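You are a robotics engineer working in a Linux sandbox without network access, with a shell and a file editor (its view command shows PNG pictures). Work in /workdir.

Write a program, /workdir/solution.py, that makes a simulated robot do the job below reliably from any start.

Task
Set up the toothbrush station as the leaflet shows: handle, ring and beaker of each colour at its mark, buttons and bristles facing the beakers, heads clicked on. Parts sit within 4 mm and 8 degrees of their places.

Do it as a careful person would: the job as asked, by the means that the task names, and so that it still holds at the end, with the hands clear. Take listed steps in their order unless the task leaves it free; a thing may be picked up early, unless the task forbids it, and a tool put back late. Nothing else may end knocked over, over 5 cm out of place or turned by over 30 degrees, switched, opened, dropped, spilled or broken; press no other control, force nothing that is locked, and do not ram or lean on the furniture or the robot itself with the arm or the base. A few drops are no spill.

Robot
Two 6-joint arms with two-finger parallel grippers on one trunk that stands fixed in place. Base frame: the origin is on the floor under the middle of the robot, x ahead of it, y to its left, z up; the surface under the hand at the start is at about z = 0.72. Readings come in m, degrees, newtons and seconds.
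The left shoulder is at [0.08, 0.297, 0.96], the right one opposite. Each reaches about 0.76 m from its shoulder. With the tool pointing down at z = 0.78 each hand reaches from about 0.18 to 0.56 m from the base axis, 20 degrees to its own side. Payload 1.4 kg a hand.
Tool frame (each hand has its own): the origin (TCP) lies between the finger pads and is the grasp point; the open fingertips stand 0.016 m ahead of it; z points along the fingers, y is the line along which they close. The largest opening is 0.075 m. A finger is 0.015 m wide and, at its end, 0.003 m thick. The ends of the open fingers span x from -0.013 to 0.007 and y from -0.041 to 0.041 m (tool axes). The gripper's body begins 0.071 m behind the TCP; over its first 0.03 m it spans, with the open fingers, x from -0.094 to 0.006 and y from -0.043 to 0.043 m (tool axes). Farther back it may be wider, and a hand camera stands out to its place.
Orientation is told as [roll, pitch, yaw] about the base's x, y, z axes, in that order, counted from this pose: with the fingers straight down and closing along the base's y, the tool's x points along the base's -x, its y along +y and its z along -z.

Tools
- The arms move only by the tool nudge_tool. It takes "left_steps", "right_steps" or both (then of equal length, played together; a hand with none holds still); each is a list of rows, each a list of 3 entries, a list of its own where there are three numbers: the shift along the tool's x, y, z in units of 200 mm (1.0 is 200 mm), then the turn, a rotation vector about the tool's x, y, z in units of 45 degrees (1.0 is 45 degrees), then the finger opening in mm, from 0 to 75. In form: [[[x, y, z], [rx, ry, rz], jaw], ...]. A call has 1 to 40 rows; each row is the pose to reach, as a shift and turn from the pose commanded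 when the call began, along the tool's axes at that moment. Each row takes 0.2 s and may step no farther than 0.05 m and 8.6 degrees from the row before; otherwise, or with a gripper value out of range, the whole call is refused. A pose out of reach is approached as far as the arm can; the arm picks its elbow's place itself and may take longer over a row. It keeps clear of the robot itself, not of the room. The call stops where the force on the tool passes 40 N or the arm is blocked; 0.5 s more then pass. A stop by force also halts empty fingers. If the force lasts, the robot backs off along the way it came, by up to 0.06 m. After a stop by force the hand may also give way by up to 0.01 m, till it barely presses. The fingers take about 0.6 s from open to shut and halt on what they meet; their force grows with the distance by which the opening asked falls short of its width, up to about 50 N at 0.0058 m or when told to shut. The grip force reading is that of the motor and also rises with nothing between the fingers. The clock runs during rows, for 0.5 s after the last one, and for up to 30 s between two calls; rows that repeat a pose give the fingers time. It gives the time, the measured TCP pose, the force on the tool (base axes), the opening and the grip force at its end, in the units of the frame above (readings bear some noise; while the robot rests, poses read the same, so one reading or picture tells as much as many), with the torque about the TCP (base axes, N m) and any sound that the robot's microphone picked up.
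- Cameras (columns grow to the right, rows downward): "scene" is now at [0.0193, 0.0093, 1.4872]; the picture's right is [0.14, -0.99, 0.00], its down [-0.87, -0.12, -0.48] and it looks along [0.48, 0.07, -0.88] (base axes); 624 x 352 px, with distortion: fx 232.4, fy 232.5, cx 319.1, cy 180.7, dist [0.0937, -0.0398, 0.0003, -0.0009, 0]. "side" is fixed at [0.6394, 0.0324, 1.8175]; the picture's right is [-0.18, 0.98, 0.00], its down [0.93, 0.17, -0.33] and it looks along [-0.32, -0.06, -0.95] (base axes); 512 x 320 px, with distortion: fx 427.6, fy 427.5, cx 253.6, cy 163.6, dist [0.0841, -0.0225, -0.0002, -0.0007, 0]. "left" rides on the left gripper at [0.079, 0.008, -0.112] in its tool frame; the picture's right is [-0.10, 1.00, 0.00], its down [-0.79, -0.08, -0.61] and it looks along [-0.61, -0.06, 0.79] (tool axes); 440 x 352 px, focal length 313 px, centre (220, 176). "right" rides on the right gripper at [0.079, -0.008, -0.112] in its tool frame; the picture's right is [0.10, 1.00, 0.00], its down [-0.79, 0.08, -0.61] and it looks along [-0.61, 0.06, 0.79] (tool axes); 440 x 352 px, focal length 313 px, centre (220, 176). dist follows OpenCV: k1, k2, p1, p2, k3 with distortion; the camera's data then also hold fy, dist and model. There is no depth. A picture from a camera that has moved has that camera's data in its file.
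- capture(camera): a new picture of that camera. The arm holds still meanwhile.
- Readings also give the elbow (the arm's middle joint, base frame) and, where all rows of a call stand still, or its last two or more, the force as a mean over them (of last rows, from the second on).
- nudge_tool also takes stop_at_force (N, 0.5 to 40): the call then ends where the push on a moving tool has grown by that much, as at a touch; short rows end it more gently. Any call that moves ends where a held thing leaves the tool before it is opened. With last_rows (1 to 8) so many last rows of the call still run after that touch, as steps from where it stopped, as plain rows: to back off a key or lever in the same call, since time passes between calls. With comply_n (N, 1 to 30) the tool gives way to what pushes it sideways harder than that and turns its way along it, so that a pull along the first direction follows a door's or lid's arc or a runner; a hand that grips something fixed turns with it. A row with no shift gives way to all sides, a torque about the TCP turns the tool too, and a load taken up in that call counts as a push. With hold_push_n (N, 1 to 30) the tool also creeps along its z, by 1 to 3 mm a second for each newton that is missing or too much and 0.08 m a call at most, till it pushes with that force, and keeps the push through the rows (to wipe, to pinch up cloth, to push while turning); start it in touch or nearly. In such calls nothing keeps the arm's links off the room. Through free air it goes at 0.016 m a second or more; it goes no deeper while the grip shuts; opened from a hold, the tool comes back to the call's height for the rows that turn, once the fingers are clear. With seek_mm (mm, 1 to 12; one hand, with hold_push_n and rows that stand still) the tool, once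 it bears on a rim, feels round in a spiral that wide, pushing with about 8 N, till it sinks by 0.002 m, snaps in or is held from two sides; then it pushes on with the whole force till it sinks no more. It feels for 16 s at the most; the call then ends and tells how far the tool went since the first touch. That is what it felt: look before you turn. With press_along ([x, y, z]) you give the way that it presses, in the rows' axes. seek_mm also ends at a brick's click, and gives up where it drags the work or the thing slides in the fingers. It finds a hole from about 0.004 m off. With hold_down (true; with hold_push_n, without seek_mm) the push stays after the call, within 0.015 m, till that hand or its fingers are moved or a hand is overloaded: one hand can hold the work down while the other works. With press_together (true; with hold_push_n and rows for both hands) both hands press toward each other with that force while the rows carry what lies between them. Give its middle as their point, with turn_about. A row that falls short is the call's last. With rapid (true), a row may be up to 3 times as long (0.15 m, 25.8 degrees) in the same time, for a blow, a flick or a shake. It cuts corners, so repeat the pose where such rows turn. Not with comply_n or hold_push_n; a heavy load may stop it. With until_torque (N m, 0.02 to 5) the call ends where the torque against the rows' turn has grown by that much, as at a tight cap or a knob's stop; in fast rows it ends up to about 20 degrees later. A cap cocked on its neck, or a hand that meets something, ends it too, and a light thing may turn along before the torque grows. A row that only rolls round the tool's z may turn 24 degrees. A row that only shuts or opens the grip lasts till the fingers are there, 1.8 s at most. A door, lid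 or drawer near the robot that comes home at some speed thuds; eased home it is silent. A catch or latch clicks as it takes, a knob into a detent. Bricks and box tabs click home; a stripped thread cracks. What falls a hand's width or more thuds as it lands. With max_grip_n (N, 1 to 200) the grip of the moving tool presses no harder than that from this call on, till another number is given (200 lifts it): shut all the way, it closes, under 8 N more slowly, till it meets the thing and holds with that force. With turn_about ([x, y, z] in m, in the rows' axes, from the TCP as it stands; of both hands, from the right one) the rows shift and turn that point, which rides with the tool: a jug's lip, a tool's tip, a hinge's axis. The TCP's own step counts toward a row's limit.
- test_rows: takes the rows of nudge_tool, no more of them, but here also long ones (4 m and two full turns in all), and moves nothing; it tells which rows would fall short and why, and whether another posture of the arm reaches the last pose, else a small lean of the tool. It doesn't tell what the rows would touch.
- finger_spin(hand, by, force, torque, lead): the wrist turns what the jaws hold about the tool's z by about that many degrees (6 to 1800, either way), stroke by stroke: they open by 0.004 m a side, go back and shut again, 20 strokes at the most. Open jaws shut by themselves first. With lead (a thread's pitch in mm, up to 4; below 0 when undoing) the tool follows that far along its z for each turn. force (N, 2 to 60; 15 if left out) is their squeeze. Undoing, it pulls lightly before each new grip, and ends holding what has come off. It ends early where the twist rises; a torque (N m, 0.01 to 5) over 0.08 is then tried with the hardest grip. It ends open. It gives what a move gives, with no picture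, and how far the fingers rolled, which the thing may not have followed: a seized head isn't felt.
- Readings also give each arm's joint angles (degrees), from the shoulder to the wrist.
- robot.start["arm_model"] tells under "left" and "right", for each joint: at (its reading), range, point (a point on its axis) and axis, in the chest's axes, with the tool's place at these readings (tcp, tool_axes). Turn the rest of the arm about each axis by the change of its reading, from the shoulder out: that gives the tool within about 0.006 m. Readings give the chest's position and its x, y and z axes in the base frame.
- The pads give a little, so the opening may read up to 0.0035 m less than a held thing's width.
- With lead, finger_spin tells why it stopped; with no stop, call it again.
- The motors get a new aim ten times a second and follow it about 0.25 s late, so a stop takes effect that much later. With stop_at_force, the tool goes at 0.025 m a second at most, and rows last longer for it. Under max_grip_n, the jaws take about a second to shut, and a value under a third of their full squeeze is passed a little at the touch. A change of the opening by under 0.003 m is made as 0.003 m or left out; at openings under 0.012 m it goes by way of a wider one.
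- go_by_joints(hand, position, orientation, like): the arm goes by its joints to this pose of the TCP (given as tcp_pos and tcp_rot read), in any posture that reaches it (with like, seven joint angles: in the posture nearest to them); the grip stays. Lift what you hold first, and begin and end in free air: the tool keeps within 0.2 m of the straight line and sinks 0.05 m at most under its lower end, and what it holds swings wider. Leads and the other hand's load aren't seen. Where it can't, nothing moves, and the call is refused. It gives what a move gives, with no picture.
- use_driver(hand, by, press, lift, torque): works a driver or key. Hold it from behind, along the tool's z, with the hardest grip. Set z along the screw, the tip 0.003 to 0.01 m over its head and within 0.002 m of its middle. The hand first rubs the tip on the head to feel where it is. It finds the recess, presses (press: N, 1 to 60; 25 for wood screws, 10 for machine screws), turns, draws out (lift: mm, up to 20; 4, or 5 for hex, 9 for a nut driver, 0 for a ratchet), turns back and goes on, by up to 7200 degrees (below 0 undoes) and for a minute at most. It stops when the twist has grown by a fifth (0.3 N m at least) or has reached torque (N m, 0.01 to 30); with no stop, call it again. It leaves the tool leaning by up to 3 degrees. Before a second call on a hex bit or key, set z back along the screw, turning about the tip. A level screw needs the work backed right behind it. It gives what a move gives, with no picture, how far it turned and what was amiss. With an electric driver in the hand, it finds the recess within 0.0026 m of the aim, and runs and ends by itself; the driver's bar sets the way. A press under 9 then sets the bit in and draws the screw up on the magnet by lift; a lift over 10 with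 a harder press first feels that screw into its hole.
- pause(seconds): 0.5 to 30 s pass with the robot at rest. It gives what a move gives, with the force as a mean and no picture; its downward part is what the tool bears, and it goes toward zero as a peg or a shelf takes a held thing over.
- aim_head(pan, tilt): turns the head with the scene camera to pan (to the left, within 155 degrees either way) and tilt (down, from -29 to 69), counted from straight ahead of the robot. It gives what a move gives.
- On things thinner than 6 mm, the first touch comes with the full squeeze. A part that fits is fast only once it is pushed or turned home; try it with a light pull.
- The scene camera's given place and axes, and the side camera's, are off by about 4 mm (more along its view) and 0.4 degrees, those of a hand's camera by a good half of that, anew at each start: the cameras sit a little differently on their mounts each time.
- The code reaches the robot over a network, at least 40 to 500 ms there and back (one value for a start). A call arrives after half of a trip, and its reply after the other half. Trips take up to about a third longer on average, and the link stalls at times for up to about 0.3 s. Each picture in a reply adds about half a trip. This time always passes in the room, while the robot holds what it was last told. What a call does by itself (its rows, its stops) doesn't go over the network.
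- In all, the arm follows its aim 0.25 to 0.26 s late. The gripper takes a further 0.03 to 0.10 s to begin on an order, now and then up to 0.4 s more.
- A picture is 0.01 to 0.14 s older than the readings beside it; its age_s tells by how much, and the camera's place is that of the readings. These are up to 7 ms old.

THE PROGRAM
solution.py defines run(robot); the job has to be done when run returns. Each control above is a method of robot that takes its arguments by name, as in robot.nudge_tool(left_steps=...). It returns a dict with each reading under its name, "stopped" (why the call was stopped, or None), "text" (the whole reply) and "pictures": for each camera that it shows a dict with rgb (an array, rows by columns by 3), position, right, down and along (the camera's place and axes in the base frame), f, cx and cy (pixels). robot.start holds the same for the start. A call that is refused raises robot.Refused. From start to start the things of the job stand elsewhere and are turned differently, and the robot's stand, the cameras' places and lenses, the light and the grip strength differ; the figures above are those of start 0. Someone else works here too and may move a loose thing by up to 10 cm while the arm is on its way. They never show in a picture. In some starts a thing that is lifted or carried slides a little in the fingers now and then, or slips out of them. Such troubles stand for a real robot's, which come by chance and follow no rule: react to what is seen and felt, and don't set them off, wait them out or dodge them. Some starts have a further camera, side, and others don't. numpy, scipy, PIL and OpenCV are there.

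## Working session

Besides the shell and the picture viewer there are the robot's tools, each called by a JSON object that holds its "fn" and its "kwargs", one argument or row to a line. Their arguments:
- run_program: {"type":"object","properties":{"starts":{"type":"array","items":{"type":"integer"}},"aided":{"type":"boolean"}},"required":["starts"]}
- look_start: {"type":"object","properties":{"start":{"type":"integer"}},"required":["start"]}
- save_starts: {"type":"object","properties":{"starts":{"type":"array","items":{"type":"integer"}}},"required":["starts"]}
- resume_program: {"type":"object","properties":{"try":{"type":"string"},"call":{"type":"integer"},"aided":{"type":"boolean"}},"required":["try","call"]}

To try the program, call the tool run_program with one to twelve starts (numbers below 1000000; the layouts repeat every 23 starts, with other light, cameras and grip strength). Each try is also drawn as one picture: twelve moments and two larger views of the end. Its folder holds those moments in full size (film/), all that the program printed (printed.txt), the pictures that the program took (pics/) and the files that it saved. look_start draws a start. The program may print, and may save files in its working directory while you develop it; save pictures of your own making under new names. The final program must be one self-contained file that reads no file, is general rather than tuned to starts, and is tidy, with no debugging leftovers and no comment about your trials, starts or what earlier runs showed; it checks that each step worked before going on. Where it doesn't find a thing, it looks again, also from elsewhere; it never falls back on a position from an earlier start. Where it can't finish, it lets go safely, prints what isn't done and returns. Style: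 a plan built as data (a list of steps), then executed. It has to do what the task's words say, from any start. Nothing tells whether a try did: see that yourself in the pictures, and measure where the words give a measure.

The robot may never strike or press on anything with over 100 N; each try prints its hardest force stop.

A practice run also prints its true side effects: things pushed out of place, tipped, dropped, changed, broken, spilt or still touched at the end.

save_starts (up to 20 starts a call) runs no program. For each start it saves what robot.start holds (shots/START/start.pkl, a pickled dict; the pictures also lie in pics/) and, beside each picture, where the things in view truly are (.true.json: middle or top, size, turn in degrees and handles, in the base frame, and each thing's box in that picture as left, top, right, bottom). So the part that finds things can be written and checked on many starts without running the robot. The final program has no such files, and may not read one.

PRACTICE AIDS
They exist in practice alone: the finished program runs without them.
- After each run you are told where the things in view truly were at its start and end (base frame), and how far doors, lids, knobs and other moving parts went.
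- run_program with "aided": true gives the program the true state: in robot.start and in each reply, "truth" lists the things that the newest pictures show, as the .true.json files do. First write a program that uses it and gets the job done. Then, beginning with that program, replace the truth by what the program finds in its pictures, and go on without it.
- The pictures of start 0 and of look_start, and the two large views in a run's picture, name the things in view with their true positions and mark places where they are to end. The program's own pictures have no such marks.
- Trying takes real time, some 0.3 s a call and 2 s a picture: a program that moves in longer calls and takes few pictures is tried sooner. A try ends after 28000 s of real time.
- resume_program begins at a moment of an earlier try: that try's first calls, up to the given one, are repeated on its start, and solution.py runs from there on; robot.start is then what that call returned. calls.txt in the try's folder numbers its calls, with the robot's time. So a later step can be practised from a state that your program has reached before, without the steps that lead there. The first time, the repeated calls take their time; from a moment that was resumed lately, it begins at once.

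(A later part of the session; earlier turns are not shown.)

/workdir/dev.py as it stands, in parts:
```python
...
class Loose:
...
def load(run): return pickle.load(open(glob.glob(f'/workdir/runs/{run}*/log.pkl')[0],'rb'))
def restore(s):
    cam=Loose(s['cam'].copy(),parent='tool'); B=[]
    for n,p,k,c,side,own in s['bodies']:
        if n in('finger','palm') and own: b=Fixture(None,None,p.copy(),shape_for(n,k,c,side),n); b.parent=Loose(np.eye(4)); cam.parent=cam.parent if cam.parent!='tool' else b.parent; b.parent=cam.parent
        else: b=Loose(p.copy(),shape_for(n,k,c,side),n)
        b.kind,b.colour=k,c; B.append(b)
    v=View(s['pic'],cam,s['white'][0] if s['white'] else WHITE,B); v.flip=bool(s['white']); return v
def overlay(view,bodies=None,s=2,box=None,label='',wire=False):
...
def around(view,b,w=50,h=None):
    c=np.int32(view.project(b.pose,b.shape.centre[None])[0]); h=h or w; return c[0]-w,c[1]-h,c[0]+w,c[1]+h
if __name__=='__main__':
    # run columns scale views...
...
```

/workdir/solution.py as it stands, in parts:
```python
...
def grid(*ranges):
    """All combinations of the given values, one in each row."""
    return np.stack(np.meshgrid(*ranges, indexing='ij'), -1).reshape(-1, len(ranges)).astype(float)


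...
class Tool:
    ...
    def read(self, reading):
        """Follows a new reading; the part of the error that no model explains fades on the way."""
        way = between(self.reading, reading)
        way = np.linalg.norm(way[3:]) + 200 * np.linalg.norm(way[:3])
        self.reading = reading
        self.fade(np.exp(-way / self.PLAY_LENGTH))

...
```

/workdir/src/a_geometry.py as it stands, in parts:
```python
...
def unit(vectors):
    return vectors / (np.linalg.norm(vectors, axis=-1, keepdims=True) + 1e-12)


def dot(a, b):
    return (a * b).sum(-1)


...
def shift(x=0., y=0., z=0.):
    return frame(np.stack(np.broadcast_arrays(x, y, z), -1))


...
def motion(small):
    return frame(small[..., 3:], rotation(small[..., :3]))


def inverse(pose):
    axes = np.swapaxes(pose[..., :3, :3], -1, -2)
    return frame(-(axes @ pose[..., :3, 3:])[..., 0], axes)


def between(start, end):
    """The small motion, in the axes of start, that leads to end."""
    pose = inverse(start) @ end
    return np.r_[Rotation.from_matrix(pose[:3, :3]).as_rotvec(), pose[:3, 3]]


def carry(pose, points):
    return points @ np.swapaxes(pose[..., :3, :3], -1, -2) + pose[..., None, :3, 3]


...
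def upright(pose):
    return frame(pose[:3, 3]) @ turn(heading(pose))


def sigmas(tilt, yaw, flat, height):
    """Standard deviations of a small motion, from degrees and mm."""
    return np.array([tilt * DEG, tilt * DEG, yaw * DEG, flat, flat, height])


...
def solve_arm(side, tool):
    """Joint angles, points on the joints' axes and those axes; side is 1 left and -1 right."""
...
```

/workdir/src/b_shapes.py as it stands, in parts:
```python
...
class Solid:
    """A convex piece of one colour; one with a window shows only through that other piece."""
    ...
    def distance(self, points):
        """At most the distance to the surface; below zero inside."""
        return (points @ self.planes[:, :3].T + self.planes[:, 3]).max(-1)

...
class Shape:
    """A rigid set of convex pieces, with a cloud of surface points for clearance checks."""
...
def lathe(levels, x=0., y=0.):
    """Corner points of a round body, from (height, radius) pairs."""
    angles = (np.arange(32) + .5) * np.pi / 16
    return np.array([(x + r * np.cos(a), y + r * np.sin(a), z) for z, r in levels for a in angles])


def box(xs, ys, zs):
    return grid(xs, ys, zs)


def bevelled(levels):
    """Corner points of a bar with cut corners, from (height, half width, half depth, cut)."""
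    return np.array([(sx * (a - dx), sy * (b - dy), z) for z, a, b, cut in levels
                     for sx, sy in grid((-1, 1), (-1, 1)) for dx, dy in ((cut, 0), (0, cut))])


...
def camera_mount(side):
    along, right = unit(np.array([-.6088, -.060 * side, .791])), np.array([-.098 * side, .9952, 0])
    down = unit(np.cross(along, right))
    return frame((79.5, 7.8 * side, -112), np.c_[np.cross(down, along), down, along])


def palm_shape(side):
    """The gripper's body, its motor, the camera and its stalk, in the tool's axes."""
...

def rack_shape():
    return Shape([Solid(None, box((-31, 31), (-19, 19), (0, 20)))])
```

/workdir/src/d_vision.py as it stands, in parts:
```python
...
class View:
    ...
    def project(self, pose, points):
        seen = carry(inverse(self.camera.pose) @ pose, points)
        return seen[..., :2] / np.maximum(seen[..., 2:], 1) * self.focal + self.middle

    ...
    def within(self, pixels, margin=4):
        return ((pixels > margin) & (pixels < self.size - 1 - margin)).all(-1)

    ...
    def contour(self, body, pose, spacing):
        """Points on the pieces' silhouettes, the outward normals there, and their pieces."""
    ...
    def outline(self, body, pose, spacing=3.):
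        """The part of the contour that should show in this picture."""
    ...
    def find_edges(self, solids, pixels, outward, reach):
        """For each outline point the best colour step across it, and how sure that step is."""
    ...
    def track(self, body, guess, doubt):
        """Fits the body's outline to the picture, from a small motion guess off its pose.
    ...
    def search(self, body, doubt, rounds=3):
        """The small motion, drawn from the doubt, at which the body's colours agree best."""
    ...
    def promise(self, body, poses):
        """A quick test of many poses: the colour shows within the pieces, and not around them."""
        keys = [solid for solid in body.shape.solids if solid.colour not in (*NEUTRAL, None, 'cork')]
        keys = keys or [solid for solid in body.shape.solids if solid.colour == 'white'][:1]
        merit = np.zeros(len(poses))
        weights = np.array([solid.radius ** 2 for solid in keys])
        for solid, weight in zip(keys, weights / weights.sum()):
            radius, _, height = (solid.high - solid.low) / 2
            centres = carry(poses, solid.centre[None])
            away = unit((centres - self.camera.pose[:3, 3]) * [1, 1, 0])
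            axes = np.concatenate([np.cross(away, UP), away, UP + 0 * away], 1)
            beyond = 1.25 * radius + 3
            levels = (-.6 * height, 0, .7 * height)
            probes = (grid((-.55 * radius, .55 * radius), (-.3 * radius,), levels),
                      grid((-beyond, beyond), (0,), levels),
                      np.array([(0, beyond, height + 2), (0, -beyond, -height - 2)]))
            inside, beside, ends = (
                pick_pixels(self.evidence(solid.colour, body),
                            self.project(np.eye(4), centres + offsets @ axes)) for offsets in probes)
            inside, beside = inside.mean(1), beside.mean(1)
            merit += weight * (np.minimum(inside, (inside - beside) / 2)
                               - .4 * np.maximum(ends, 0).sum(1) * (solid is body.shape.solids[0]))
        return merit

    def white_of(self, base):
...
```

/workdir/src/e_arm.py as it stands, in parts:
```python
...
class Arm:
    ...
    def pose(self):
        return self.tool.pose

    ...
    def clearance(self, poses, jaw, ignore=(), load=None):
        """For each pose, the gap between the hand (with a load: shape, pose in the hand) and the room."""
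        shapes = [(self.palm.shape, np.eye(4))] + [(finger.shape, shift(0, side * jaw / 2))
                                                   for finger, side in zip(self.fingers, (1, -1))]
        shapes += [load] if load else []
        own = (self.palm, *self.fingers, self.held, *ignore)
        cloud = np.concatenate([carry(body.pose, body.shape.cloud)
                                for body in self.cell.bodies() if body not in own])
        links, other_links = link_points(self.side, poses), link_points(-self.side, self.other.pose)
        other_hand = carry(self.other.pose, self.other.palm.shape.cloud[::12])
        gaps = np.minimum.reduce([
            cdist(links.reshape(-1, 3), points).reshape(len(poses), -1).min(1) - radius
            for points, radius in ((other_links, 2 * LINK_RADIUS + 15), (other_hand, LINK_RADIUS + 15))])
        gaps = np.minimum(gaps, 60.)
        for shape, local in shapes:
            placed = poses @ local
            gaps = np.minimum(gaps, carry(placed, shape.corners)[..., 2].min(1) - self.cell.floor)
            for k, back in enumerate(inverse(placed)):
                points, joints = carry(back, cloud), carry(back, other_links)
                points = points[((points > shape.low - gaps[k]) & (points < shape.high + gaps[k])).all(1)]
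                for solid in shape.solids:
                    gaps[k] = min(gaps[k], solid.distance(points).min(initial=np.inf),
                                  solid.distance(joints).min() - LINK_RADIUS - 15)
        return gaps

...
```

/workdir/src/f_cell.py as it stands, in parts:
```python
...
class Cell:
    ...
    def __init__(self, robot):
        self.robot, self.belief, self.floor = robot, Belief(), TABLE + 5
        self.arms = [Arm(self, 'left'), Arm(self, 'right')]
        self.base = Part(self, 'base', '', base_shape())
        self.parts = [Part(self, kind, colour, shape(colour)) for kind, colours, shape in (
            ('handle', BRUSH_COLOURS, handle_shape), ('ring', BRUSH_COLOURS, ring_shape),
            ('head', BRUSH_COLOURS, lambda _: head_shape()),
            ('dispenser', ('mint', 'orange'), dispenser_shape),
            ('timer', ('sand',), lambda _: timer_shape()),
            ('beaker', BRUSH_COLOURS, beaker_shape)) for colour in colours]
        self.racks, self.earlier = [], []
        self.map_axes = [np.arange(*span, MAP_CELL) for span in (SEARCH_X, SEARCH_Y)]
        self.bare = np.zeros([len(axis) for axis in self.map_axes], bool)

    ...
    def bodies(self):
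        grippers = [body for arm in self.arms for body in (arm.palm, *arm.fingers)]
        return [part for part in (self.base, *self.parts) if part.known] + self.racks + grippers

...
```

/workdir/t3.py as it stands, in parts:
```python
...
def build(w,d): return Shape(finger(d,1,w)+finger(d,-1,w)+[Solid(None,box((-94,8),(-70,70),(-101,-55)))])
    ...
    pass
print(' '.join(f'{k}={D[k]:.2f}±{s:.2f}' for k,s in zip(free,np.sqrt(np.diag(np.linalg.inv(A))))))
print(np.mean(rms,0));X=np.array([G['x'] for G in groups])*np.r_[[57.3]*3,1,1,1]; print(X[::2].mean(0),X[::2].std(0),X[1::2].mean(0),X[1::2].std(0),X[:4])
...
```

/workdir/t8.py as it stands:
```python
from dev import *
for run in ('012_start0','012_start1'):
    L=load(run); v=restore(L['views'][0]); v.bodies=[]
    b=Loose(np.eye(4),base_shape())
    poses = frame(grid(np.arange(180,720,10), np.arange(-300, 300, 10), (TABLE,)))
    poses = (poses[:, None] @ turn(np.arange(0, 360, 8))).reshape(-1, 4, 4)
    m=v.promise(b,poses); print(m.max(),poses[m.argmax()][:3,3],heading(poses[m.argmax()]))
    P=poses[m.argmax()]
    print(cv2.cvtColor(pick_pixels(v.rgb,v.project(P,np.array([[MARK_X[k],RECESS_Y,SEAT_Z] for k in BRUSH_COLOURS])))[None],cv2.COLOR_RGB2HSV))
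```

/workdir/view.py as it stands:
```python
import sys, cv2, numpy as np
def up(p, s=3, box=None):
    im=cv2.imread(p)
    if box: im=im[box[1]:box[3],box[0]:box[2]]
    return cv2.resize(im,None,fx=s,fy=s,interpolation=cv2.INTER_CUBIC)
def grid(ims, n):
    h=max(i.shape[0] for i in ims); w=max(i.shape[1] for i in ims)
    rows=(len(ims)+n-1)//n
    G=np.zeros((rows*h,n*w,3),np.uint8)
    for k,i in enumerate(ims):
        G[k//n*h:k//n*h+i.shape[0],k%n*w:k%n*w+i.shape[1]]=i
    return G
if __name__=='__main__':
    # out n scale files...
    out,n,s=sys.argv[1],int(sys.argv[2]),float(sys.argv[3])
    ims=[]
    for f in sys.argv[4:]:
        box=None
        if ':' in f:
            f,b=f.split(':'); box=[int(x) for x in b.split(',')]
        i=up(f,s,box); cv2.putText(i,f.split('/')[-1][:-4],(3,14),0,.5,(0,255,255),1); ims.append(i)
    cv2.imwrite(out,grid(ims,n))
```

View /workdir/v/a.png

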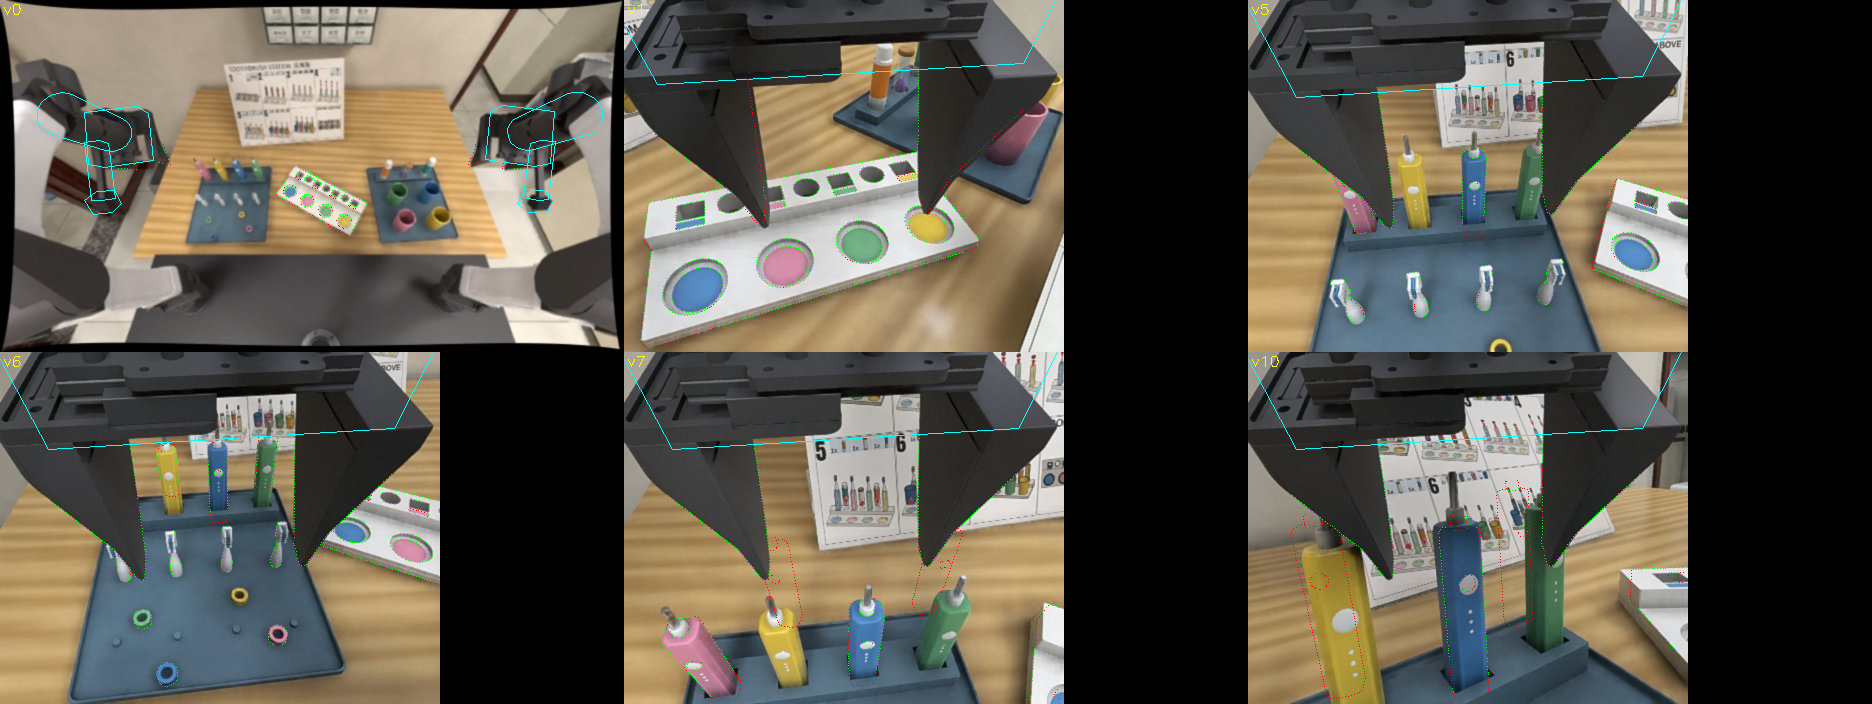

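```bash
cd /workdir; rm -f v/a.png; python3 - <<'E'
from dev import *
import re
np.set_printoptions(precision=0,suppress=True,linewidth=190)
T=pickle.load(open('runs/013_start1/tests.pkl','rb'))
ok=[];bad=[];coarse=[]
for s,P,n,text in T:
    m=re.search(r"row (\d+): the arm would meet[^\d]*([\d.]+) m",text)
    k=int(m.group(1))-1 if m else len(P)
    if 'joint' in text and not m: continue
    f=lambda p:(p@camera_mount(s)@shift(z=-15))[:3,3]*[1,s,1]
    ok+=[f(p) for p in P[:k]]
    if m: bad.append(np.r_[f(P[k]),float(m.group(2))*1e3,k<n,s])
ok,bad=np.array(ok),np.array(bad)
r=lambda a:np.hypot(a[:,0]-60,a[:,1]-300)
for z in range(740,1080,30):
    o=ok[(ok[:,2]>=z)&(ok[:,2]<z+30)]; b=bad[(bad[:,2]>=z)&(bad[:,2]<z+30)]
    print(z,'ok min',np.sort(r(o))[:3],'bad',np.sort(r(b)+b[:,3]*0))
print(bad[r(bad)>165])
m=np.hypot(ok[:,0],ok[:,1]); print(np.c_[ok,m][np.argsort(m)[:6]])
E
```

```text
740 ok min [141. 147. 149.] bad [133.]
770 ok min [118. 127. 127.] bad [110. 154. 182.]
800 ok min [130. 132. 139.] bad [122. 147. 155. 157. 193. 239.]
830 ok min [131. 132. 139.] bad [123. 125. 145. 151. 151. 159. 163. 166. 174. 180. 183. 236.]
860 ok min [78. 86. 93.] bad [104. 108. 114. 115. 127. 142. 160. 169. 178. 184. 206. 233. 352.]
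890 ok min [67. 71. 71.] bad [ 62.  62.  72.  78. 120. 124.]
920 ok min [67. 76. 76.] bad [ 58.  70.  71.  72.  76. 159. 206.]
950 ok min [72. 78. 80.] bad [66. 72. 76.]
980 ok min [79. 87. 90.] bad [70.]
1010 ok min [37. 46. 54.] bad [28.]
1040 ok min [75. 83. 88.] bad []
1070 ok min [49. 58. 66.] bad []
[[177.  95. 853.   3.   0.   1.]
 [127. 135. 877.  38.   1.   1.]
 [168. 153. 787.   9.   0.   1.]
 [170. 158. 834.   8.   0.  -1.]
 [211. 194. 875.   9.   0.  -1.]
 [137. 109. 936.   4.   0.  -1.]
 [173. 128. 867.  10.   1.   1.]
 [170. 141. 827.   4.   0.   1.]
 [155. 445. 836.   4.   0.   1.]
 [171. 176. 831.   3.   0.  -1.]
 [158. 437. 866.  11.   0.   1.]
 [ 59.  67. 885.  10.   0.   1.]
 [178.  92. 801.   3.   0.  -1.]
 [166. 150. 832.  10.   0.   1.]
 [283.  28. 864.  12.   1.  -1.]]
[[ 74.  34. 885.  81.]
 [ 77.  25. 885.  81.]
 [ 70.  42. 885.  82.]
 [ 81.  17. 885.  83.]
 [ 67.  50. 885.  83.]
 [ 84.   9. 885.  85.]]
```

```bash
cd /workdir; python3 - <<'E'
from dev import *
import re
np.set_printoptions(precision=0,suppress=True,linewidth=190)
T=pickle.load(open('runs/013_start1/tests.pkl','rb'))
ok=[];bad=[]
for s,P,n,text in T:
    m=re.search(r"row (\d+): the arm would meet[^\d]*([\d.]+) m",text)
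    k=int(m.group(1))-1 if m else len(P)
    if 'joint' in text and not m: continue
    ok+=[(s,p) for p in P[:k]]
    if m: bad.append((s,P[k],float(m.group(2))*1e3,k<n))
def gaps(s,p,back=15):
    c=(p@camera_mount(s)@shift(z=-back))[:3,3]*[1,s,1]
    beam=np.linalg.norm(np.maximum([c[0]-130,abs(c[1])-420,c[2]-845],0))
    post=np.linalg.norm(np.maximum([np.hypot(c[0]-60,c[1]-300)-35,c[2]-990],0))
    return beam,post
for back in (0,15,25):
    O=np.array([gaps(*o,back) for o in ok]); B=np.array([gaps(*b[:2],back) for b in bad])
    print(back,'ok',np.sort(O.min(1))[[0,3,10,20,40,80]],'bad',np.sort(B.min(1))[::-1][:30])
B=np.array([gaps(*b[:2]) for b in bad])
for b,g in zip(bad,B):
    if g.min()>52: s,p=b[:2]; print(g,b[2:],s,p[:3,3],(p@camera_mount(s))[:3,3],solve_arm(s,p)[0])
E
```

```text
0 ok [26. 31. 35. 38. 45. 56.] bad [148.  86.  85.  84.  80.  80.  80.  63.  63.  58.  57.  57.  57.  56.  56.  55.  55.  55.  54.  54.  54.  53.  53.  52.  52.  51.  51.  50.  50.  49.]
15 ok [16. 24. 32. 36. 40. 48.] bad [154.  91.  89.  88.  86.  80.  78.  71.  61.  53.  49.  49.  48.  48.  47.  47.  46.  44.  43.  41.  41.  41.  41.  40.  40.  40.  39.  39.  39.  38.]
25 ok [ 9. 17. 26. 34. 37. 42.] bad [158.  96.  93.  89.  88.  81.  77.  77.  61.  50.  48.  46.  46.  45.  43.  42.  42.  41.  40.  39.  39.  37.  36.  36.  35.  35.  33.  33.  33.  33.]
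[ 80. 125.] (9.0, False) -1 [ 200. -212.  862.] [ 206. -349.  868.] [  -7.  -18.  155.   50.   38. -100.]
[ 86. 149.] (9.0, False) -1 [ 221. -112.  747.] [ 212. -185.  863.] [ 54.  30. 128.  25.  91. -22.]
[ 91. 171.] (4.0, False) -1 [202.   5. 859.] [143. -98. 929.] [ 66.   9. 125.  23.  94.   9.]
[71. 85.] (7.0, False) 1 [213. 309. 782.] [168. 246. 896.] [-16.   3. 154.  24.  89.  44.]
[53. 90.] (5.0, False) 1 [236. 183. 813.] [188. 309. 843.] [ 17. -18. 168.  -1.  60. -40.]
[91. 89.] (3.0, False) 1 [222. 382. 816.] [186. 289. 910.] [-29.  -8. 151.  28.  98.  44.]
[ 78. 116.] (3.0, False) 1 [226. 424. 826.] [210. 288. 837.] [ -9. -11. 161.  16. 139.  71.]
[61. 92.] (5.0, False) 1 [231. 153. 796.] [189. 263. 867.] [ 38.  -3. 155.   7.  79. -26.]
[ 88. 124.] (5.0, False) -1 [ 184. -417.  848.] [  71. -455.  917.] [-52. -22. 153.  39.  68. -65.]
[154. 317.] (12.0, True) -1 [233.  91. 783.] [278. -16. 856.] [ 64.  38. 100.  25.  75. -43.]
```

```bash
cd /workdir; python3 - <<'E'
from dev import *
import re
from scipy.optimize import minimize
np.set_printoptions(precision=0,suppress=True,linewidth=190)
T=pickle.load(open('runs/013_start1/tests.pkl','rb'))
ok=[];bad=[]
for s,P,n,text in T:
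    m=re.search(r"row (\d+): the arm would meet[^\d]*([\d.]+) m",text)
    k=int(m.group(1))-1 if m else len(P)
    if 'joint' in text and not m: continue
    ok+=[(s,p) for p in P[max(0,k-8):k]]
    if m and k>=n: bad.append((s,P[k]))
def pts(s,p): return carry(p,np.r_[palm_shape_c[s],F])*[1,s,1]
palm_shape_c={s:np.r_[palm_shape(s).solids[0].points,palm_shape(s).solids[2].points] for s in (1,-1)}
F=np.array([[0,41,15],[0,-41,15],[6,60,-50],[6,-60,-50],[-70,60,-60],[-70,-60,-60.]])
O=np.array([pts(*o) for o in ok]); B=np.array([pts(*b) for b in bad])
def gap(X,q):
    beam=np.maximum.reduce([X[...,0]-q[0],abs(X[...,1])-q[1],X[...,2]-q[2],q[5]-X[...,2]])
    post=np.maximum(np.hypot(X[...,0]-60,X[...,1]-300)-q[3],X[...,2]-q[4])
    return np.minimum(beam,post).min(-1)
f=lambda q:np.maximum(-gap(O,q),0).sum()*.3+np.minimum(np.maximum(gap(B,q),0),25).sum()
best=min((minimize(f,[160,450,870,55,1000,z],method='Nelder-Mead',options=dict(maxfev=1500)) for z in (600,750,800)),key=lambda r:r.fun); q=best.x
print(q,best.fun); print('ok',np.sort(gap(O,q))[:15],'bad',np.sort(gap(B,q))[::-1][:20])
for b,g in zip(bad,gap(B,q)):
    if g>10: s,p=b[:2]; print(g.round(),s,p[:3,3],(p@camera_mount(s))[:3,3],solve_arm(s,p)[0])
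E
```

```text
[ 162.  423.  865.   55. 1004.  795.] 81.50738431340494
ok [-11.  -9.  -7.  -7.  -6.  -6.  -6.  -5.  -5.  -5.  -4.  -4.  -4.  -4.  -4.] bad [18.  9.  5.  3.  2.  2.  2.  2.  0.  0.  0. -0. -0. -0. -1. -1. -3. -3. -3. -3.]
18.0 -1 [ 184. -417.  848.] [  71. -455.  917.] [-52. -22. 153.  39.  68. -65.]
```

```bash
cd /workdir; python3 - <<'E'
p='src/d_vision.py'; s=open(p).read()
s=s.replace('''        merit = np.zeros(len(poses))
        weights = np.array([solid.radius ** 2 for solid in keys])
        for solid, weight in zip(keys, weights / weights.sum()):
''','''        keys = [solid for solid in keys if solid.radius > .8 * max(key.radius for key in keys)]
        merit = np.zeros(len(poses))
        for solid in keys:
''').replace("beyond = 1.25 * radius + 3\n","within, beyond = min(.62 * radius, 6.5), 1.25 * radius + 3\n").replace("grid((-.55 * radius, .55 * radius), (-.3 * radius,), levels)","grid((-within, within), (-.55 * within,), levels)")
s=s.replace('''            merit += weight * (np.minimum(inside, (inside - beside) / 2)
                               - .4 * np.maximum(ends, 0).sum(1) * (solid is body.shape.solids[0]))
        return merit
''','''            merit += np.minimum(inside, (inside - beside) / 2) - .4 * np.maximum(ends, 0).sum(1)
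        return merit / len(keys)
''')
open(p,'w').write(s)
s=open('src/b_shapes.py').read()
s=s.replace('''def rack_shape():''','''def trunk_solids():
    """The robot's own cross beam, mast and shoulder posts, with the margin that it keeps."""
    return [Solid(None, box((-50, 168), (-440, 440), (780, 872))),
            *(Solid(None, lathe([(800, 62), (top, 62)], x, y))
              for x, y, top in ((60, 300, 1010), (60, -300, 1010), (0, 0, 1500)))]


def rack_shape():''')
open('src/b_shapes.py','w').write(s)
s=open('src/e_arm.py').read()
s=s.replace('''            gaps = np.minimum(gaps, carry(placed, shape.corners)[..., 2].min(1) - self.cell.floor)
''','''            corners = carry(placed, shape.corners)
            gaps = np.minimum.reduce([gaps, corners[..., 2].min(1) - self.cell.floor,
                                      *(3 * solid.distance(corners).min(1) for solid in self.cell.trunk)])
''')
open('src/e_arm.py','w').write(s)
s=open('src/f_cell.py').read().replace("        self.racks, self.earlier = [], []","        self.trunk, self.racks, self.earlier = trunk_solids(), [], []"); open('src/f_cell.py','w').write(s)
E
python3 t8.py | grep -v "\[\[\|^  "; cat src/[a-f]_*.py exp1.py patch.py > solution.py
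```

```text
0.8102210611104965 [420.  10. 720.] -96.00000000000001
0.8538500815629959 [380. -10. 720.] -120.00000000000001
```

{"fn": "run_program", "kwargs": {
  "starts": [1,0],
  "aided": true
}}

```text
start 1: the program ran to its end; ended at 188 s after 80 calls; force stops 0; side effects: none; picture: runs/014_start1/film.png
truly, at the start (base frame, m): toothbrush station base middle [0.38, -0.003, 0.737], turned -121.0 degrees; blue brush handle middle [0.466, 0.283, 0.796], turned -88.0 degrees; blue marker ring middle [0.246, 0.348, 0.729], turned -158.0 degrees; pink brush handle middle [0.462, 0.407, 0.796], turned -88.0 degrees; pink marker ring middle [0.276, 0.236, 0.729], turned 62.0 degrees; green brush handle middle [0.468, 0.221, 0.796], turned -88.0 degrees; green marker ring middle [0.306, 0.377, 0.729], turned 146.0 degrees; yellow brush handle middle [0.464, 0.345, 0.796], turned -88.0 degrees; yellow marker ring middle [0.326, 0.269, 0.729], turned 9.0 degrees; blue rinsing beaker middle [0.39, -0.371, 0.764], turned -86.0 degrees; pink rinsing beaker middle [0.287, -0.268, 0.764], turned -86.0 degrees; green rinsing beaker middle [0.382, -0.262, 0.764], turned -86.0 degrees; yellow rinsing beaker middle [0.295, -0.378, 0.764], turned -86.0 degrees; mint toothpaste dispenser middle [0.484, -0.385, 0.779], turned -86.0 degrees; sand timer middle [0.479, -0.31, 0.766], turned -86.0 degrees; orange toothpaste dispenser middle [0.474, -0.236, 0.779], turned -86.0 degrees
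truly, at the end (base frame, m): toothbrush station base middle [0.38, -0.003, 0.737], turned -121.0 degrees; blue brush handle middle [0.466, 0.283, 0.796], turned -88.0 degrees; blue marker ring middle [0.246, 0.348, 0.729], turned -158.0 degrees; pink brush handle middle [0.462, 0.407, 0.796], turned -88.0 degrees; pink marker ring middle [0.276, 0.236, 0.729], turned 62.0 degrees; green brush handle middle [0.468, 0.221, 0.796], turned -88.0 degrees; green marker ring middle [0.306, 0.377, 0.729], turned 146.0 degrees; yellow brush handle middle [0.464, 0.345, 0.796], turned -88.0 degrees; yellow marker ring middle [0.326, 0.269, 0.729], turned 9.0 degrees; blue rinsing beaker middle [0.39, -0.371, 0.764], turned -86.0 degrees; pink rinsing beaker middle [0.287, -0.268, 0.764], turned -86.0 degrees; green rinsing beaker middle [0.382, -0.262, 0.764], turned -86.0 degrees; yellow rinsing beaker middle [0.295, -0.378, 0.764], turned -86.0 degrees; mint toothpaste dispenser middle [0.484, -0.385, 0.779], turned -86.0 degrees; sand timer middle [0.479, -0.31, 0.766], turned -86.0 degrees; orange toothpaste dispenser middle [0.474, -0.236, 0.779], turned -86.0 degrees
real 167s cpu 24s

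start 0: the program ran to its end; ended at 187 s after 80 calls; force stops 0; side effects: none; picture: runs/014_start0/film.png
truly, at the start (base frame, m): toothbrush station base middle [0.414, 0.006, 0.737], turned -100.0 degrees; blue brush handle middle [0.47, 0.284, 0.796], turned -90.0 degrees; blue marker ring middle [0.336, 0.312, 0.729], turned 57.0 degrees; pink brush handle middle [0.47, 0.408, 0.796], turned -90.0 degrees; pink marker ring middle [0.29, 0.222, 0.729], turned -90.0 degrees; green brush handle middle [0.47, 0.222, 0.796], turned -90.0 degrees; green marker ring middle [0.309, 0.471, 0.724], turned -50.0 degrees; yellow brush handle middle [0.47, 0.346, 0.796], turned -90.0 degrees; yellow marker ring middle [0.325, 0.268, 0.729], turned 18.0 degrees; blue rinsing beaker middle [0.385, -0.37, 0.764], turned -90.0 degrees; pink rinsing beaker middle [0.29, -0.26, 0.764], turned -90.0 degrees; green rinsing beaker middle [0.385, -0.26, 0.764], turned -90.0 degrees; yellow rinsing beaker middle [0.29, -0.37, 0.764], turned -90.0 degrees; mint toothpaste dispenser middle [0.478, -0.39, 0.779], turned -90.0 degrees; sand timer middle [0.429, -0.201, 0.766], turned -154.0 degrees; orange toothpaste dispenser middle [0.478, -0.24, 0.779], turned -90.0 degrees
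truly, at the end (base frame, m): toothbrush station base middle [0.414, 0.006, 0.737], turned -100.0 degrees; blue brush handle middle [0.47, 0.284, 0.796], turned -90.0 degrees; blue marker ring middle [0.336, 0.312, 0.729], turned 57.0 degrees; pink brush handle middle [0.47, 0.408, 0.796], turned -90.0 degrees; pink marker ring middle [0.29, 0.222, 0.729], turned -90.0 degrees; green brush handle middle [0.47, 0.222, 0.796], turned -90.0 degrees; green marker ring middle [0.309, 0.471, 0.724], turned -50.0 degrees; yellow brush handle middle [0.47, 0.346, 0.796], turned -90.0 degrees; yellow marker ring middle [0.325, 0.268, 0.729], turned 18.0 degrees; blue rinsing beaker middle [0.385, -0.37, 0.764], turned -90.0 degrees; pink rinsing beaker middle [0.29, -0.26, 0.764], turned -90.0 degrees; green rinsing beaker middle [0.385, -0.26, 0.764], turned -90.0 degrees; yellow rinsing beaker middle [0.29, -0.37, 0.764], turned -90.0 degrees; mint toothpaste dispenser middle [0.478, -0.39, 0.779], turned -90.0 degrees; sand timer middle [0.429, -0.201, 0.766], turned -154.0 degrees; orange toothpaste dispenser middle [0.478, -0.24, 0.779], turned -90.0 degrees
real 164s cpu 24s
```

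```bash
cd /workdir; grep -h "found\|TRUTH\|no view\|False\|True" runs/014_start*/say.txt | cut -c1-90 | awk '{printf "%s | ", $0} END {print ""}' | sed 's/  */ /g'; cat > t9.py <<'E'
from dev import *
ims=[]
for run,names in (('014_start1',('blue handle','green ring','blue head')),('014_start0',('mint disp','sand','green beaker'))):
    L=load(run)
    for n in names:
        for s in L['views']:
            if s['note'].startswith(n) and len([i for i in ims if i[0]==n])<2:
                v=restore(s); b=[b for b in v.bodies if b.name==s['note']][0]
                sc={'green ring':6,'blue head':3}.get(n,2)
                ims.append((n,overlay(v,[b],s=sc,box=around(v,b,130//sc,230//sc))))
cv2.imwrite('v/a.png',tiles([i[1] for i in ims],6))
E
python3 t9.py
```

```text
overview True [418.4 10.7 720. ] -100 err [4.4 4.7 0. ] | found blue handle [477.7 291.8 722.6] -94 err [ 7.7 7.8 -2.4] | found pink handle [479.7 419. 722.3] -92 err [ 9.7 11. -2.7] | found blue ring [343.7 316.4 723.3] -90 err [ 7.7 4.4 -1.7] | found pink ring [295.7 226.4 723.3] -94 err [ 5.7 4.4 -1.7] | found blue head [381.5 349.4 725.6] -93 | found pink head [382.7 411.5 725.5] -89 | found green head [380.8 287.1 725.1] -94 | found green handle [478.3 239.2 721.3] -88 err [ 8.3 17.2 -3.7] | found yellow handle [481. 367.9 722.6] -87 err [11. 21.9 -2.4] | found yellow head [376.5 232.4 725.1] -104 | False ['green ring', 'yellow ring'] | FROM TRUTH blue handle True | FROM TRUTH pink handle True | FROM TRUTH yellow handle True | FROM TRUTH green ring False | FROM TRUTH yellow ring False | found mint dispenser [ 500.5 -390.7 721.6] -79 err [22.5 -0.7 -3.4] | found orange dispenser [ 500. -234.4 721.5] -91 err [22. 5.6 -3.5] | found blue beaker [ 400.8 -367.9 727.5] -61 err [15.8 2.1 2.5] | found green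 beaker [ 397.5 -257.8 731.8] -69 err [12.5 2.2 6.8] | found pink beaker [ 306.2 -258. 725. ] -103 err [16.2 2. 0. ] | found yellow beaker [ 303.1 -368.6 724.5] -100 err [13.1 1.4 -0.5] | found sand timer [ 445.7 -197.2 723.2] -88 err [16.7 3.8 -1.8] | True [] | FROM TRUTH mint dispenser True | FROM TRUTH orange dispenser True | overview True [378.8 -3.9 720. ] -121 err [-1.2 -0.9 0. ] | found blue handle [474. 278.4 722.8] -91 err [ 8. -4.6 -2.2] | found pink handle [473.1 404.8 721.5] -93 err [11.1 -2.2 -3.5] | found yellow handle [473.8 339.7 723.4] -85 err [ 9.8 -5.3 -1.6] | found blue ring [252.4 345.1 723.7] -94 err [ 6.4 -2.9 -1.3] | found pink ring [281.7 231.3 723.3] -94 err [ 5.7 -4.7 -1.7] | found green ring [314. 374.2 723.1] -88 err [ 8. -2.8 -1.9] | found blue head [376.7 275.3 725.3] -92 | found pink head [373.5 399.8 725.7] -98 | found green head [375.2 337.7 725.3] -92 | found green handle [479.1 214.1 721.3] -87 err [11.1 -6.9 -3.7] | found yellow head [378. 214.1 725.8] -91 | False ['yellow ring'] | FROM TRUTH pink handle True | FROM TRUTH yellow handle True | FROM TRUTH yellow ring False | found mint dispenser [ 490.1 -397.9 720.6] -82 err [ 6.1 -12.9 -4.4] | found orange dispenser [ 481.1 -241.7 721.6] -83 err [ 7.1 -5.7 -3.4] | found blue beaker [ 387.7 -380.1 729.2] -79 err [-2.3 -9.1 4.2] | found green beaker [ 378.3 -272.4 733.6] -82 err [ -3.7 -10.4 8.6] | found pink beaker [ 284.3 -274. 734.8] -83 err [-2.7 -6. 9.8] | False ['sand timer', 'yellow beaker'] | FROM TRUTH mint dispenser True | FROM TRUTH sand timer False | FROM TRUTH yellow beaker False | 
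```

View /workdir/v/a.png

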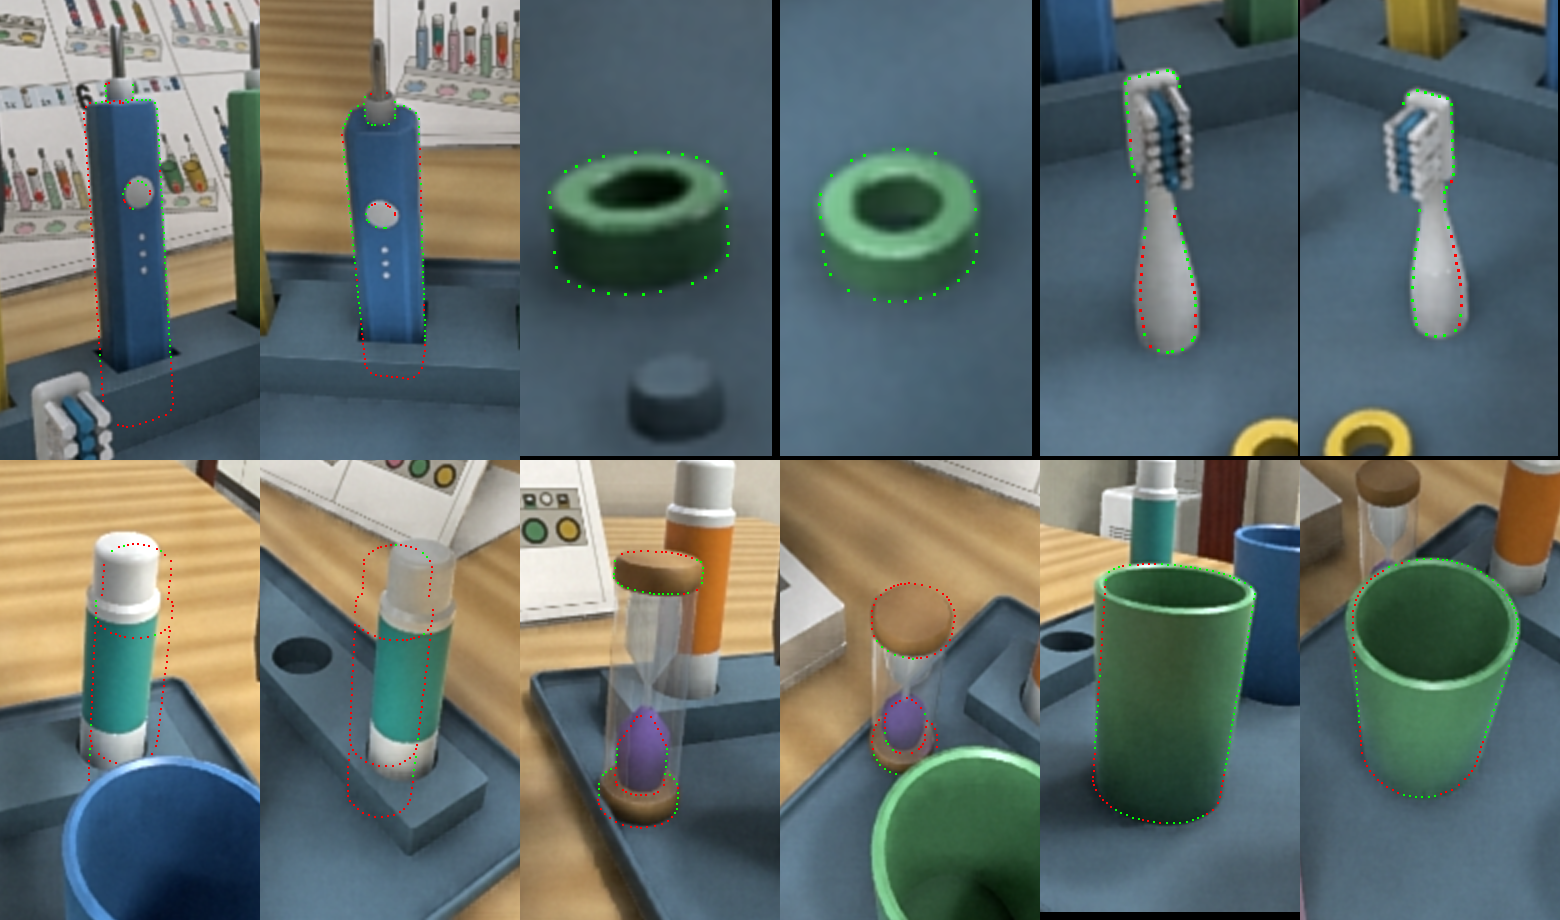

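```bash
cd /workdir; cat >> dev.py <<'E'
def fitdims(items,build,D,free,iters=7,loose=sigmas(1,2,1.5,1.5),sig=1.5,dil=.15,keep=False):
    D=dict(D); homes=[b.pose.copy() for v,b in items]
    for it in range(iters):
        A=np.eye(len(free))/sig**2; g=np.zeros(len(free)); cache={}; shares=[]; rms=[]
        for (v,b),home in zip(items,homes):
            if b.colour not in cache: cache[b.colour]=[build(b.colour,D)]+[build(b.colour,{**D,k:D[k]+.05}) for k in free]
            shapes=cache[b.colour]; b.shape=shapes[0]; g0=np.zeros(6)
            if keep: g0=between(home,b.pose); b.pose=home
            f=v.track(b,g0,np.diag(loose**2)); shares.append(f.share)
            if f.count<15: continue
            b.pose=b.pose@motion(f.small)
            P,N,S,px,o=v.outline(b,b.pose,2.); e,sure=v.find_edges(S,px,o,3.5 if it<3 else 2.); r=dot(e-px,o)
            idx=np.array([shapes[0].solids.index(s) for s in S]); res=[]
            for sh in shapes:
                Pc,Nc,Sc=v.contour(Loose(b.pose,sh),b.pose,.5); ic=np.array([sh.solids.index(s) for s in Sc]); pc=v.project(b.pose,Pc)
                oc=unit((Nc@(inverse(v.camera.pose)@b.pose)[:3,:3].T)[:,:2])
                _,j=cKDTree(np.c_[pc,ic*1e3,oc*3]).query(np.c_[px,idx*1e3,o*3]); res.append(dot(pc[j]-px,oc[j]))
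            JD=np.clip((np.array(res[1:])-res[0]).T/.05,-6,6)
            rel=inverse(v.camera.pose)@b.pose; gain=v.focal/carry(rel,P)[:,2]/np.linalg.norm((N@rel[:3,:3].T)[:,:2],axis=1)
            J=np.c_[gain[:,None]*np.c_[np.cross(P,N),N],np.ones(len(P))]; w=sure/(1+(r/(1.5 if it<3 else .6))**2)/.5**2
            H=np.linalg.inv(J.T@(J*w[:,None])+np.diag(1/np.r_[loose,dil]**2)); B=J.T@(JD*w[:,None])
            A+=JD.T@(JD*w[:,None])-B.T@H@B; g+=JD.T@(w*r)-B.T@H@(J.T@(w*r))
            if (sure>.3).any(): rms.append(np.median(abs(r[sure>.3])))
        d=np.linalg.solve(A,g)
        for k,x in zip(free,d): D[k]+=x
    sd=np.sqrt(np.diag(np.linalg.inv(A)))
    print(' '.join(f'{k}={D[k]:.2f}±{s:.2f}' for k,s in zip(free,sd)),'| share',np.round(np.mean(shares),2),'med',np.round(np.mean(rms),2),len(items))
    return D
def gather(runs,kind,far=260,least=30,share=.45,racks=False,wide=sigmas(1,8,4,2),when=lambda s:True):
    items=[]
    for run in runs:
        for s in load(run)['views'][1:]:
            if not when(s) or not s['white']: continue
            v=restore(s)
            for b in list(v.bodies):
                if b.kind!=kind or np.linalg.norm(b.pose[:3,3]-v.camera.pose[:3,3])>far: continue
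                if not v.within(v.project(b.pose,b.shape.centre[None]),20).all(): continue
                D=np.diag(wide**2); f=v.track(b,v.search(b,D),D)
                if f.count>=least and f.share>share:
                    b.pose=b.pose@motion(f.small); items.append((v,b))
                    if racks: v.bodies.append(Loose(upright(b.pose),rack_shape()))
    return items
def sheet(items,n=6,s=2,w=65,h=115,cols=6):
    cv2.imwrite('v/a.png',tiles([overlay(v,[b],s=s,box=around(v,b,w,h)) for v,b in items[::max(1,len(items)//n)][:n]],cols))
E
python3 - <<'E'
s=open('/workdir/dev.py').read()
i=s.index("if __name__=='__main__':"); j=s.index("def fitdims")
open('/workdir/dev.py','w').write(s[:i]+s[j:]+s[i:j])
E
cat > t10.py <<'E'
from dev import *
R=('014_start0','014_start1'); out=[]
def H(c,d):
    button=lathe([(d['b']-.2,d['br']),(d['b']+1,d['br'])])[:,[0,2,1]]*[1,-1,1]+[0,0,d['bz']]
    return Shape([Solid(c,bevelled([(0,d['a'],d['b'],d['c']),(118-d['t'],d['a'],d['b'],d['c']),(118,d['a']-1,d['b']-1,d['c']-.5)])),Solid('white',button),Solid('white',lathe([(118,d['cr']),(d['ct'],d['cr'])])),Solid(None,lathe([(d['ct'],2.2),(143,2.2)]))])
I=gather(R,'handle',racks=True); fitdims(I,H,dict(a=12,b=9.5,c=4.5,t=1.5,br=5.3,bz=85,cr=5,ct=125),['b','c','t','br','bz','cr','ct']); out+=I[::len(I)//2][:2]
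def B(c,d): return Shape([Solid(c,lathe([(0,d['r0']-1),(1,d['r0']),(77,d['r1']),(78,d['r1']-1)])*[d['e']/26,1,1])])
I=gather(R,'beaker',far=330); fitdims(I,B,dict(r0=24,r1=26,e=26),['r0','r1']); out+=I[::len(I)//2][:2]
def Dp(c,d): return Shape([Solid('white',lathe([(0,13),(d['z1'],13)])),Solid(c,lathe([(d['z1'],d['r']),(d['z2'],d['r'])])),Solid('white',lathe([(d['z2'],13),(d['z3'],13),(d['z3']+2,d['rc'])])),Solid('white',lathe([(d['z3']+2,d['rc']),(106,d['rc']),(108,d['rc']-2)]))])
I=gather(R,'dispenser',far=330,wide=sigmas(1,8,8,3),share=.3,racks=True); fitdims(I,Dp,dict(z1=28,z2=83,z3=88,r=13,rc=11),['z1','z2','z3','r','rc']); out+=I[::len(I)//2][:2]
def T(c,d): return Shape([Solid('cork',lathe([(0,13),(d['h'],13)])),Solid('sand',lathe([(d['z0'],d['r0']),(d['z1'],d['r1']),(d['z2'],d['r2']),(d['z3'],2)])),Solid('cork',lathe([(82-d['h'],13),(81,13),(82,12)]))])
I=gather(R,'timer',far=330,share=.2); fitdims(I,T,dict(h=6,z0=7,r0=7,z1=14,r1=8,z2=26,r2=6.5,z3=35),['h','z0','r0','r1','r2','z3']); out+=I[::max(1,len(I)//2)][:2]
def Hd(c,d): return Shape([Solid('white',lathe([(0,d['r0']),(6,d['r1']),(14,d['r2']),(24,d['r3']),(36,d['r4'])])),Solid('white',lathe([(36,d['r4']),(d['z'],d['r5'])])),Solid('white',box((-d['w'],d['w']),(-d['t'],d['t']),(d['z'],d['top']))),Solid('white',box((-d['bw'],d['bw']),(-d['bl'],-d['t']),(d['b0'],d['b1'])))])
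I=gather(R,'head',far=240); fitdims(I,Hd,dict(r0=6,r1=7,r2=7,r3=5.8,r4=3.4,r5=3,z=47,top=70,w=5.5,t=2.5,bw=4.5,bl=13,b0=49,b1=67),['r0','r1','r2','r3','r4','r5','z','w','t','bw','bl','b0','b1']); out+=I[::len(I)//2][:2]
def Rg(c,d): return Shape([Solid(c,lathe([(0,d['r']),(d['h'],d['r'])]))])
I=gather(R,'ring',far=240,least=20); fitdims(I,Rg,dict(r=9.5,h=8),['h']); out+=I[::len(I)//2][:2]
cv2.imwrite('v/a.png',tiles([overlay(v,[b],s=sc,box=around(v,b,130//sc,200//sc)) for v,b in out for sc in [{'ring':6,'head':3}.get(b.kind,2)]],6))
E
rm -f v/a.png; time python3 t10.py
```

```text
b=12.30±0.64 c=5.75±0.55 t=4.07±0.39 br=5.71±0.04 bz=84.94±0.19 cr=5.48±0.10 ct=127.16±0.13 | share 0.92 med 0.19 8
r0=23.60±0.05 r1=27.30±0.04 | share 0.8 med 0.17 24
z1=32.39±0.14 z2=83.63±0.08 z3=87.77±0.12 r=12.59±0.02 rc=10.89±0.03 | share 0.83 med 0.26 19
h=5.70±0.17 z0=7.70±0.18 r0=6.80±0.12 r1=8.45±0.05 r2=7.96±0.05 z3=33.47±0.14 | share 0.47 med 0.19 12
r0=7.25±0.06 r1=7.41±0.04 r2=7.12±0.03 r3=5.43±0.03 r4=3.15±0.03 r5=2.88±0.07 z=48.60±0.10 w=5.22±0.03 t=1.97±0.07 bw=4.46±0.04 bl=11.84±0.09 b0=49.70±0.10 b1=68.02±0.10 | share 0.86 med 0.14 17
h=7.20±0.08 | share 0.9 med 0.11 19
real	0m23.602s
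user	0m23.137s
sys	0m0.485s
```

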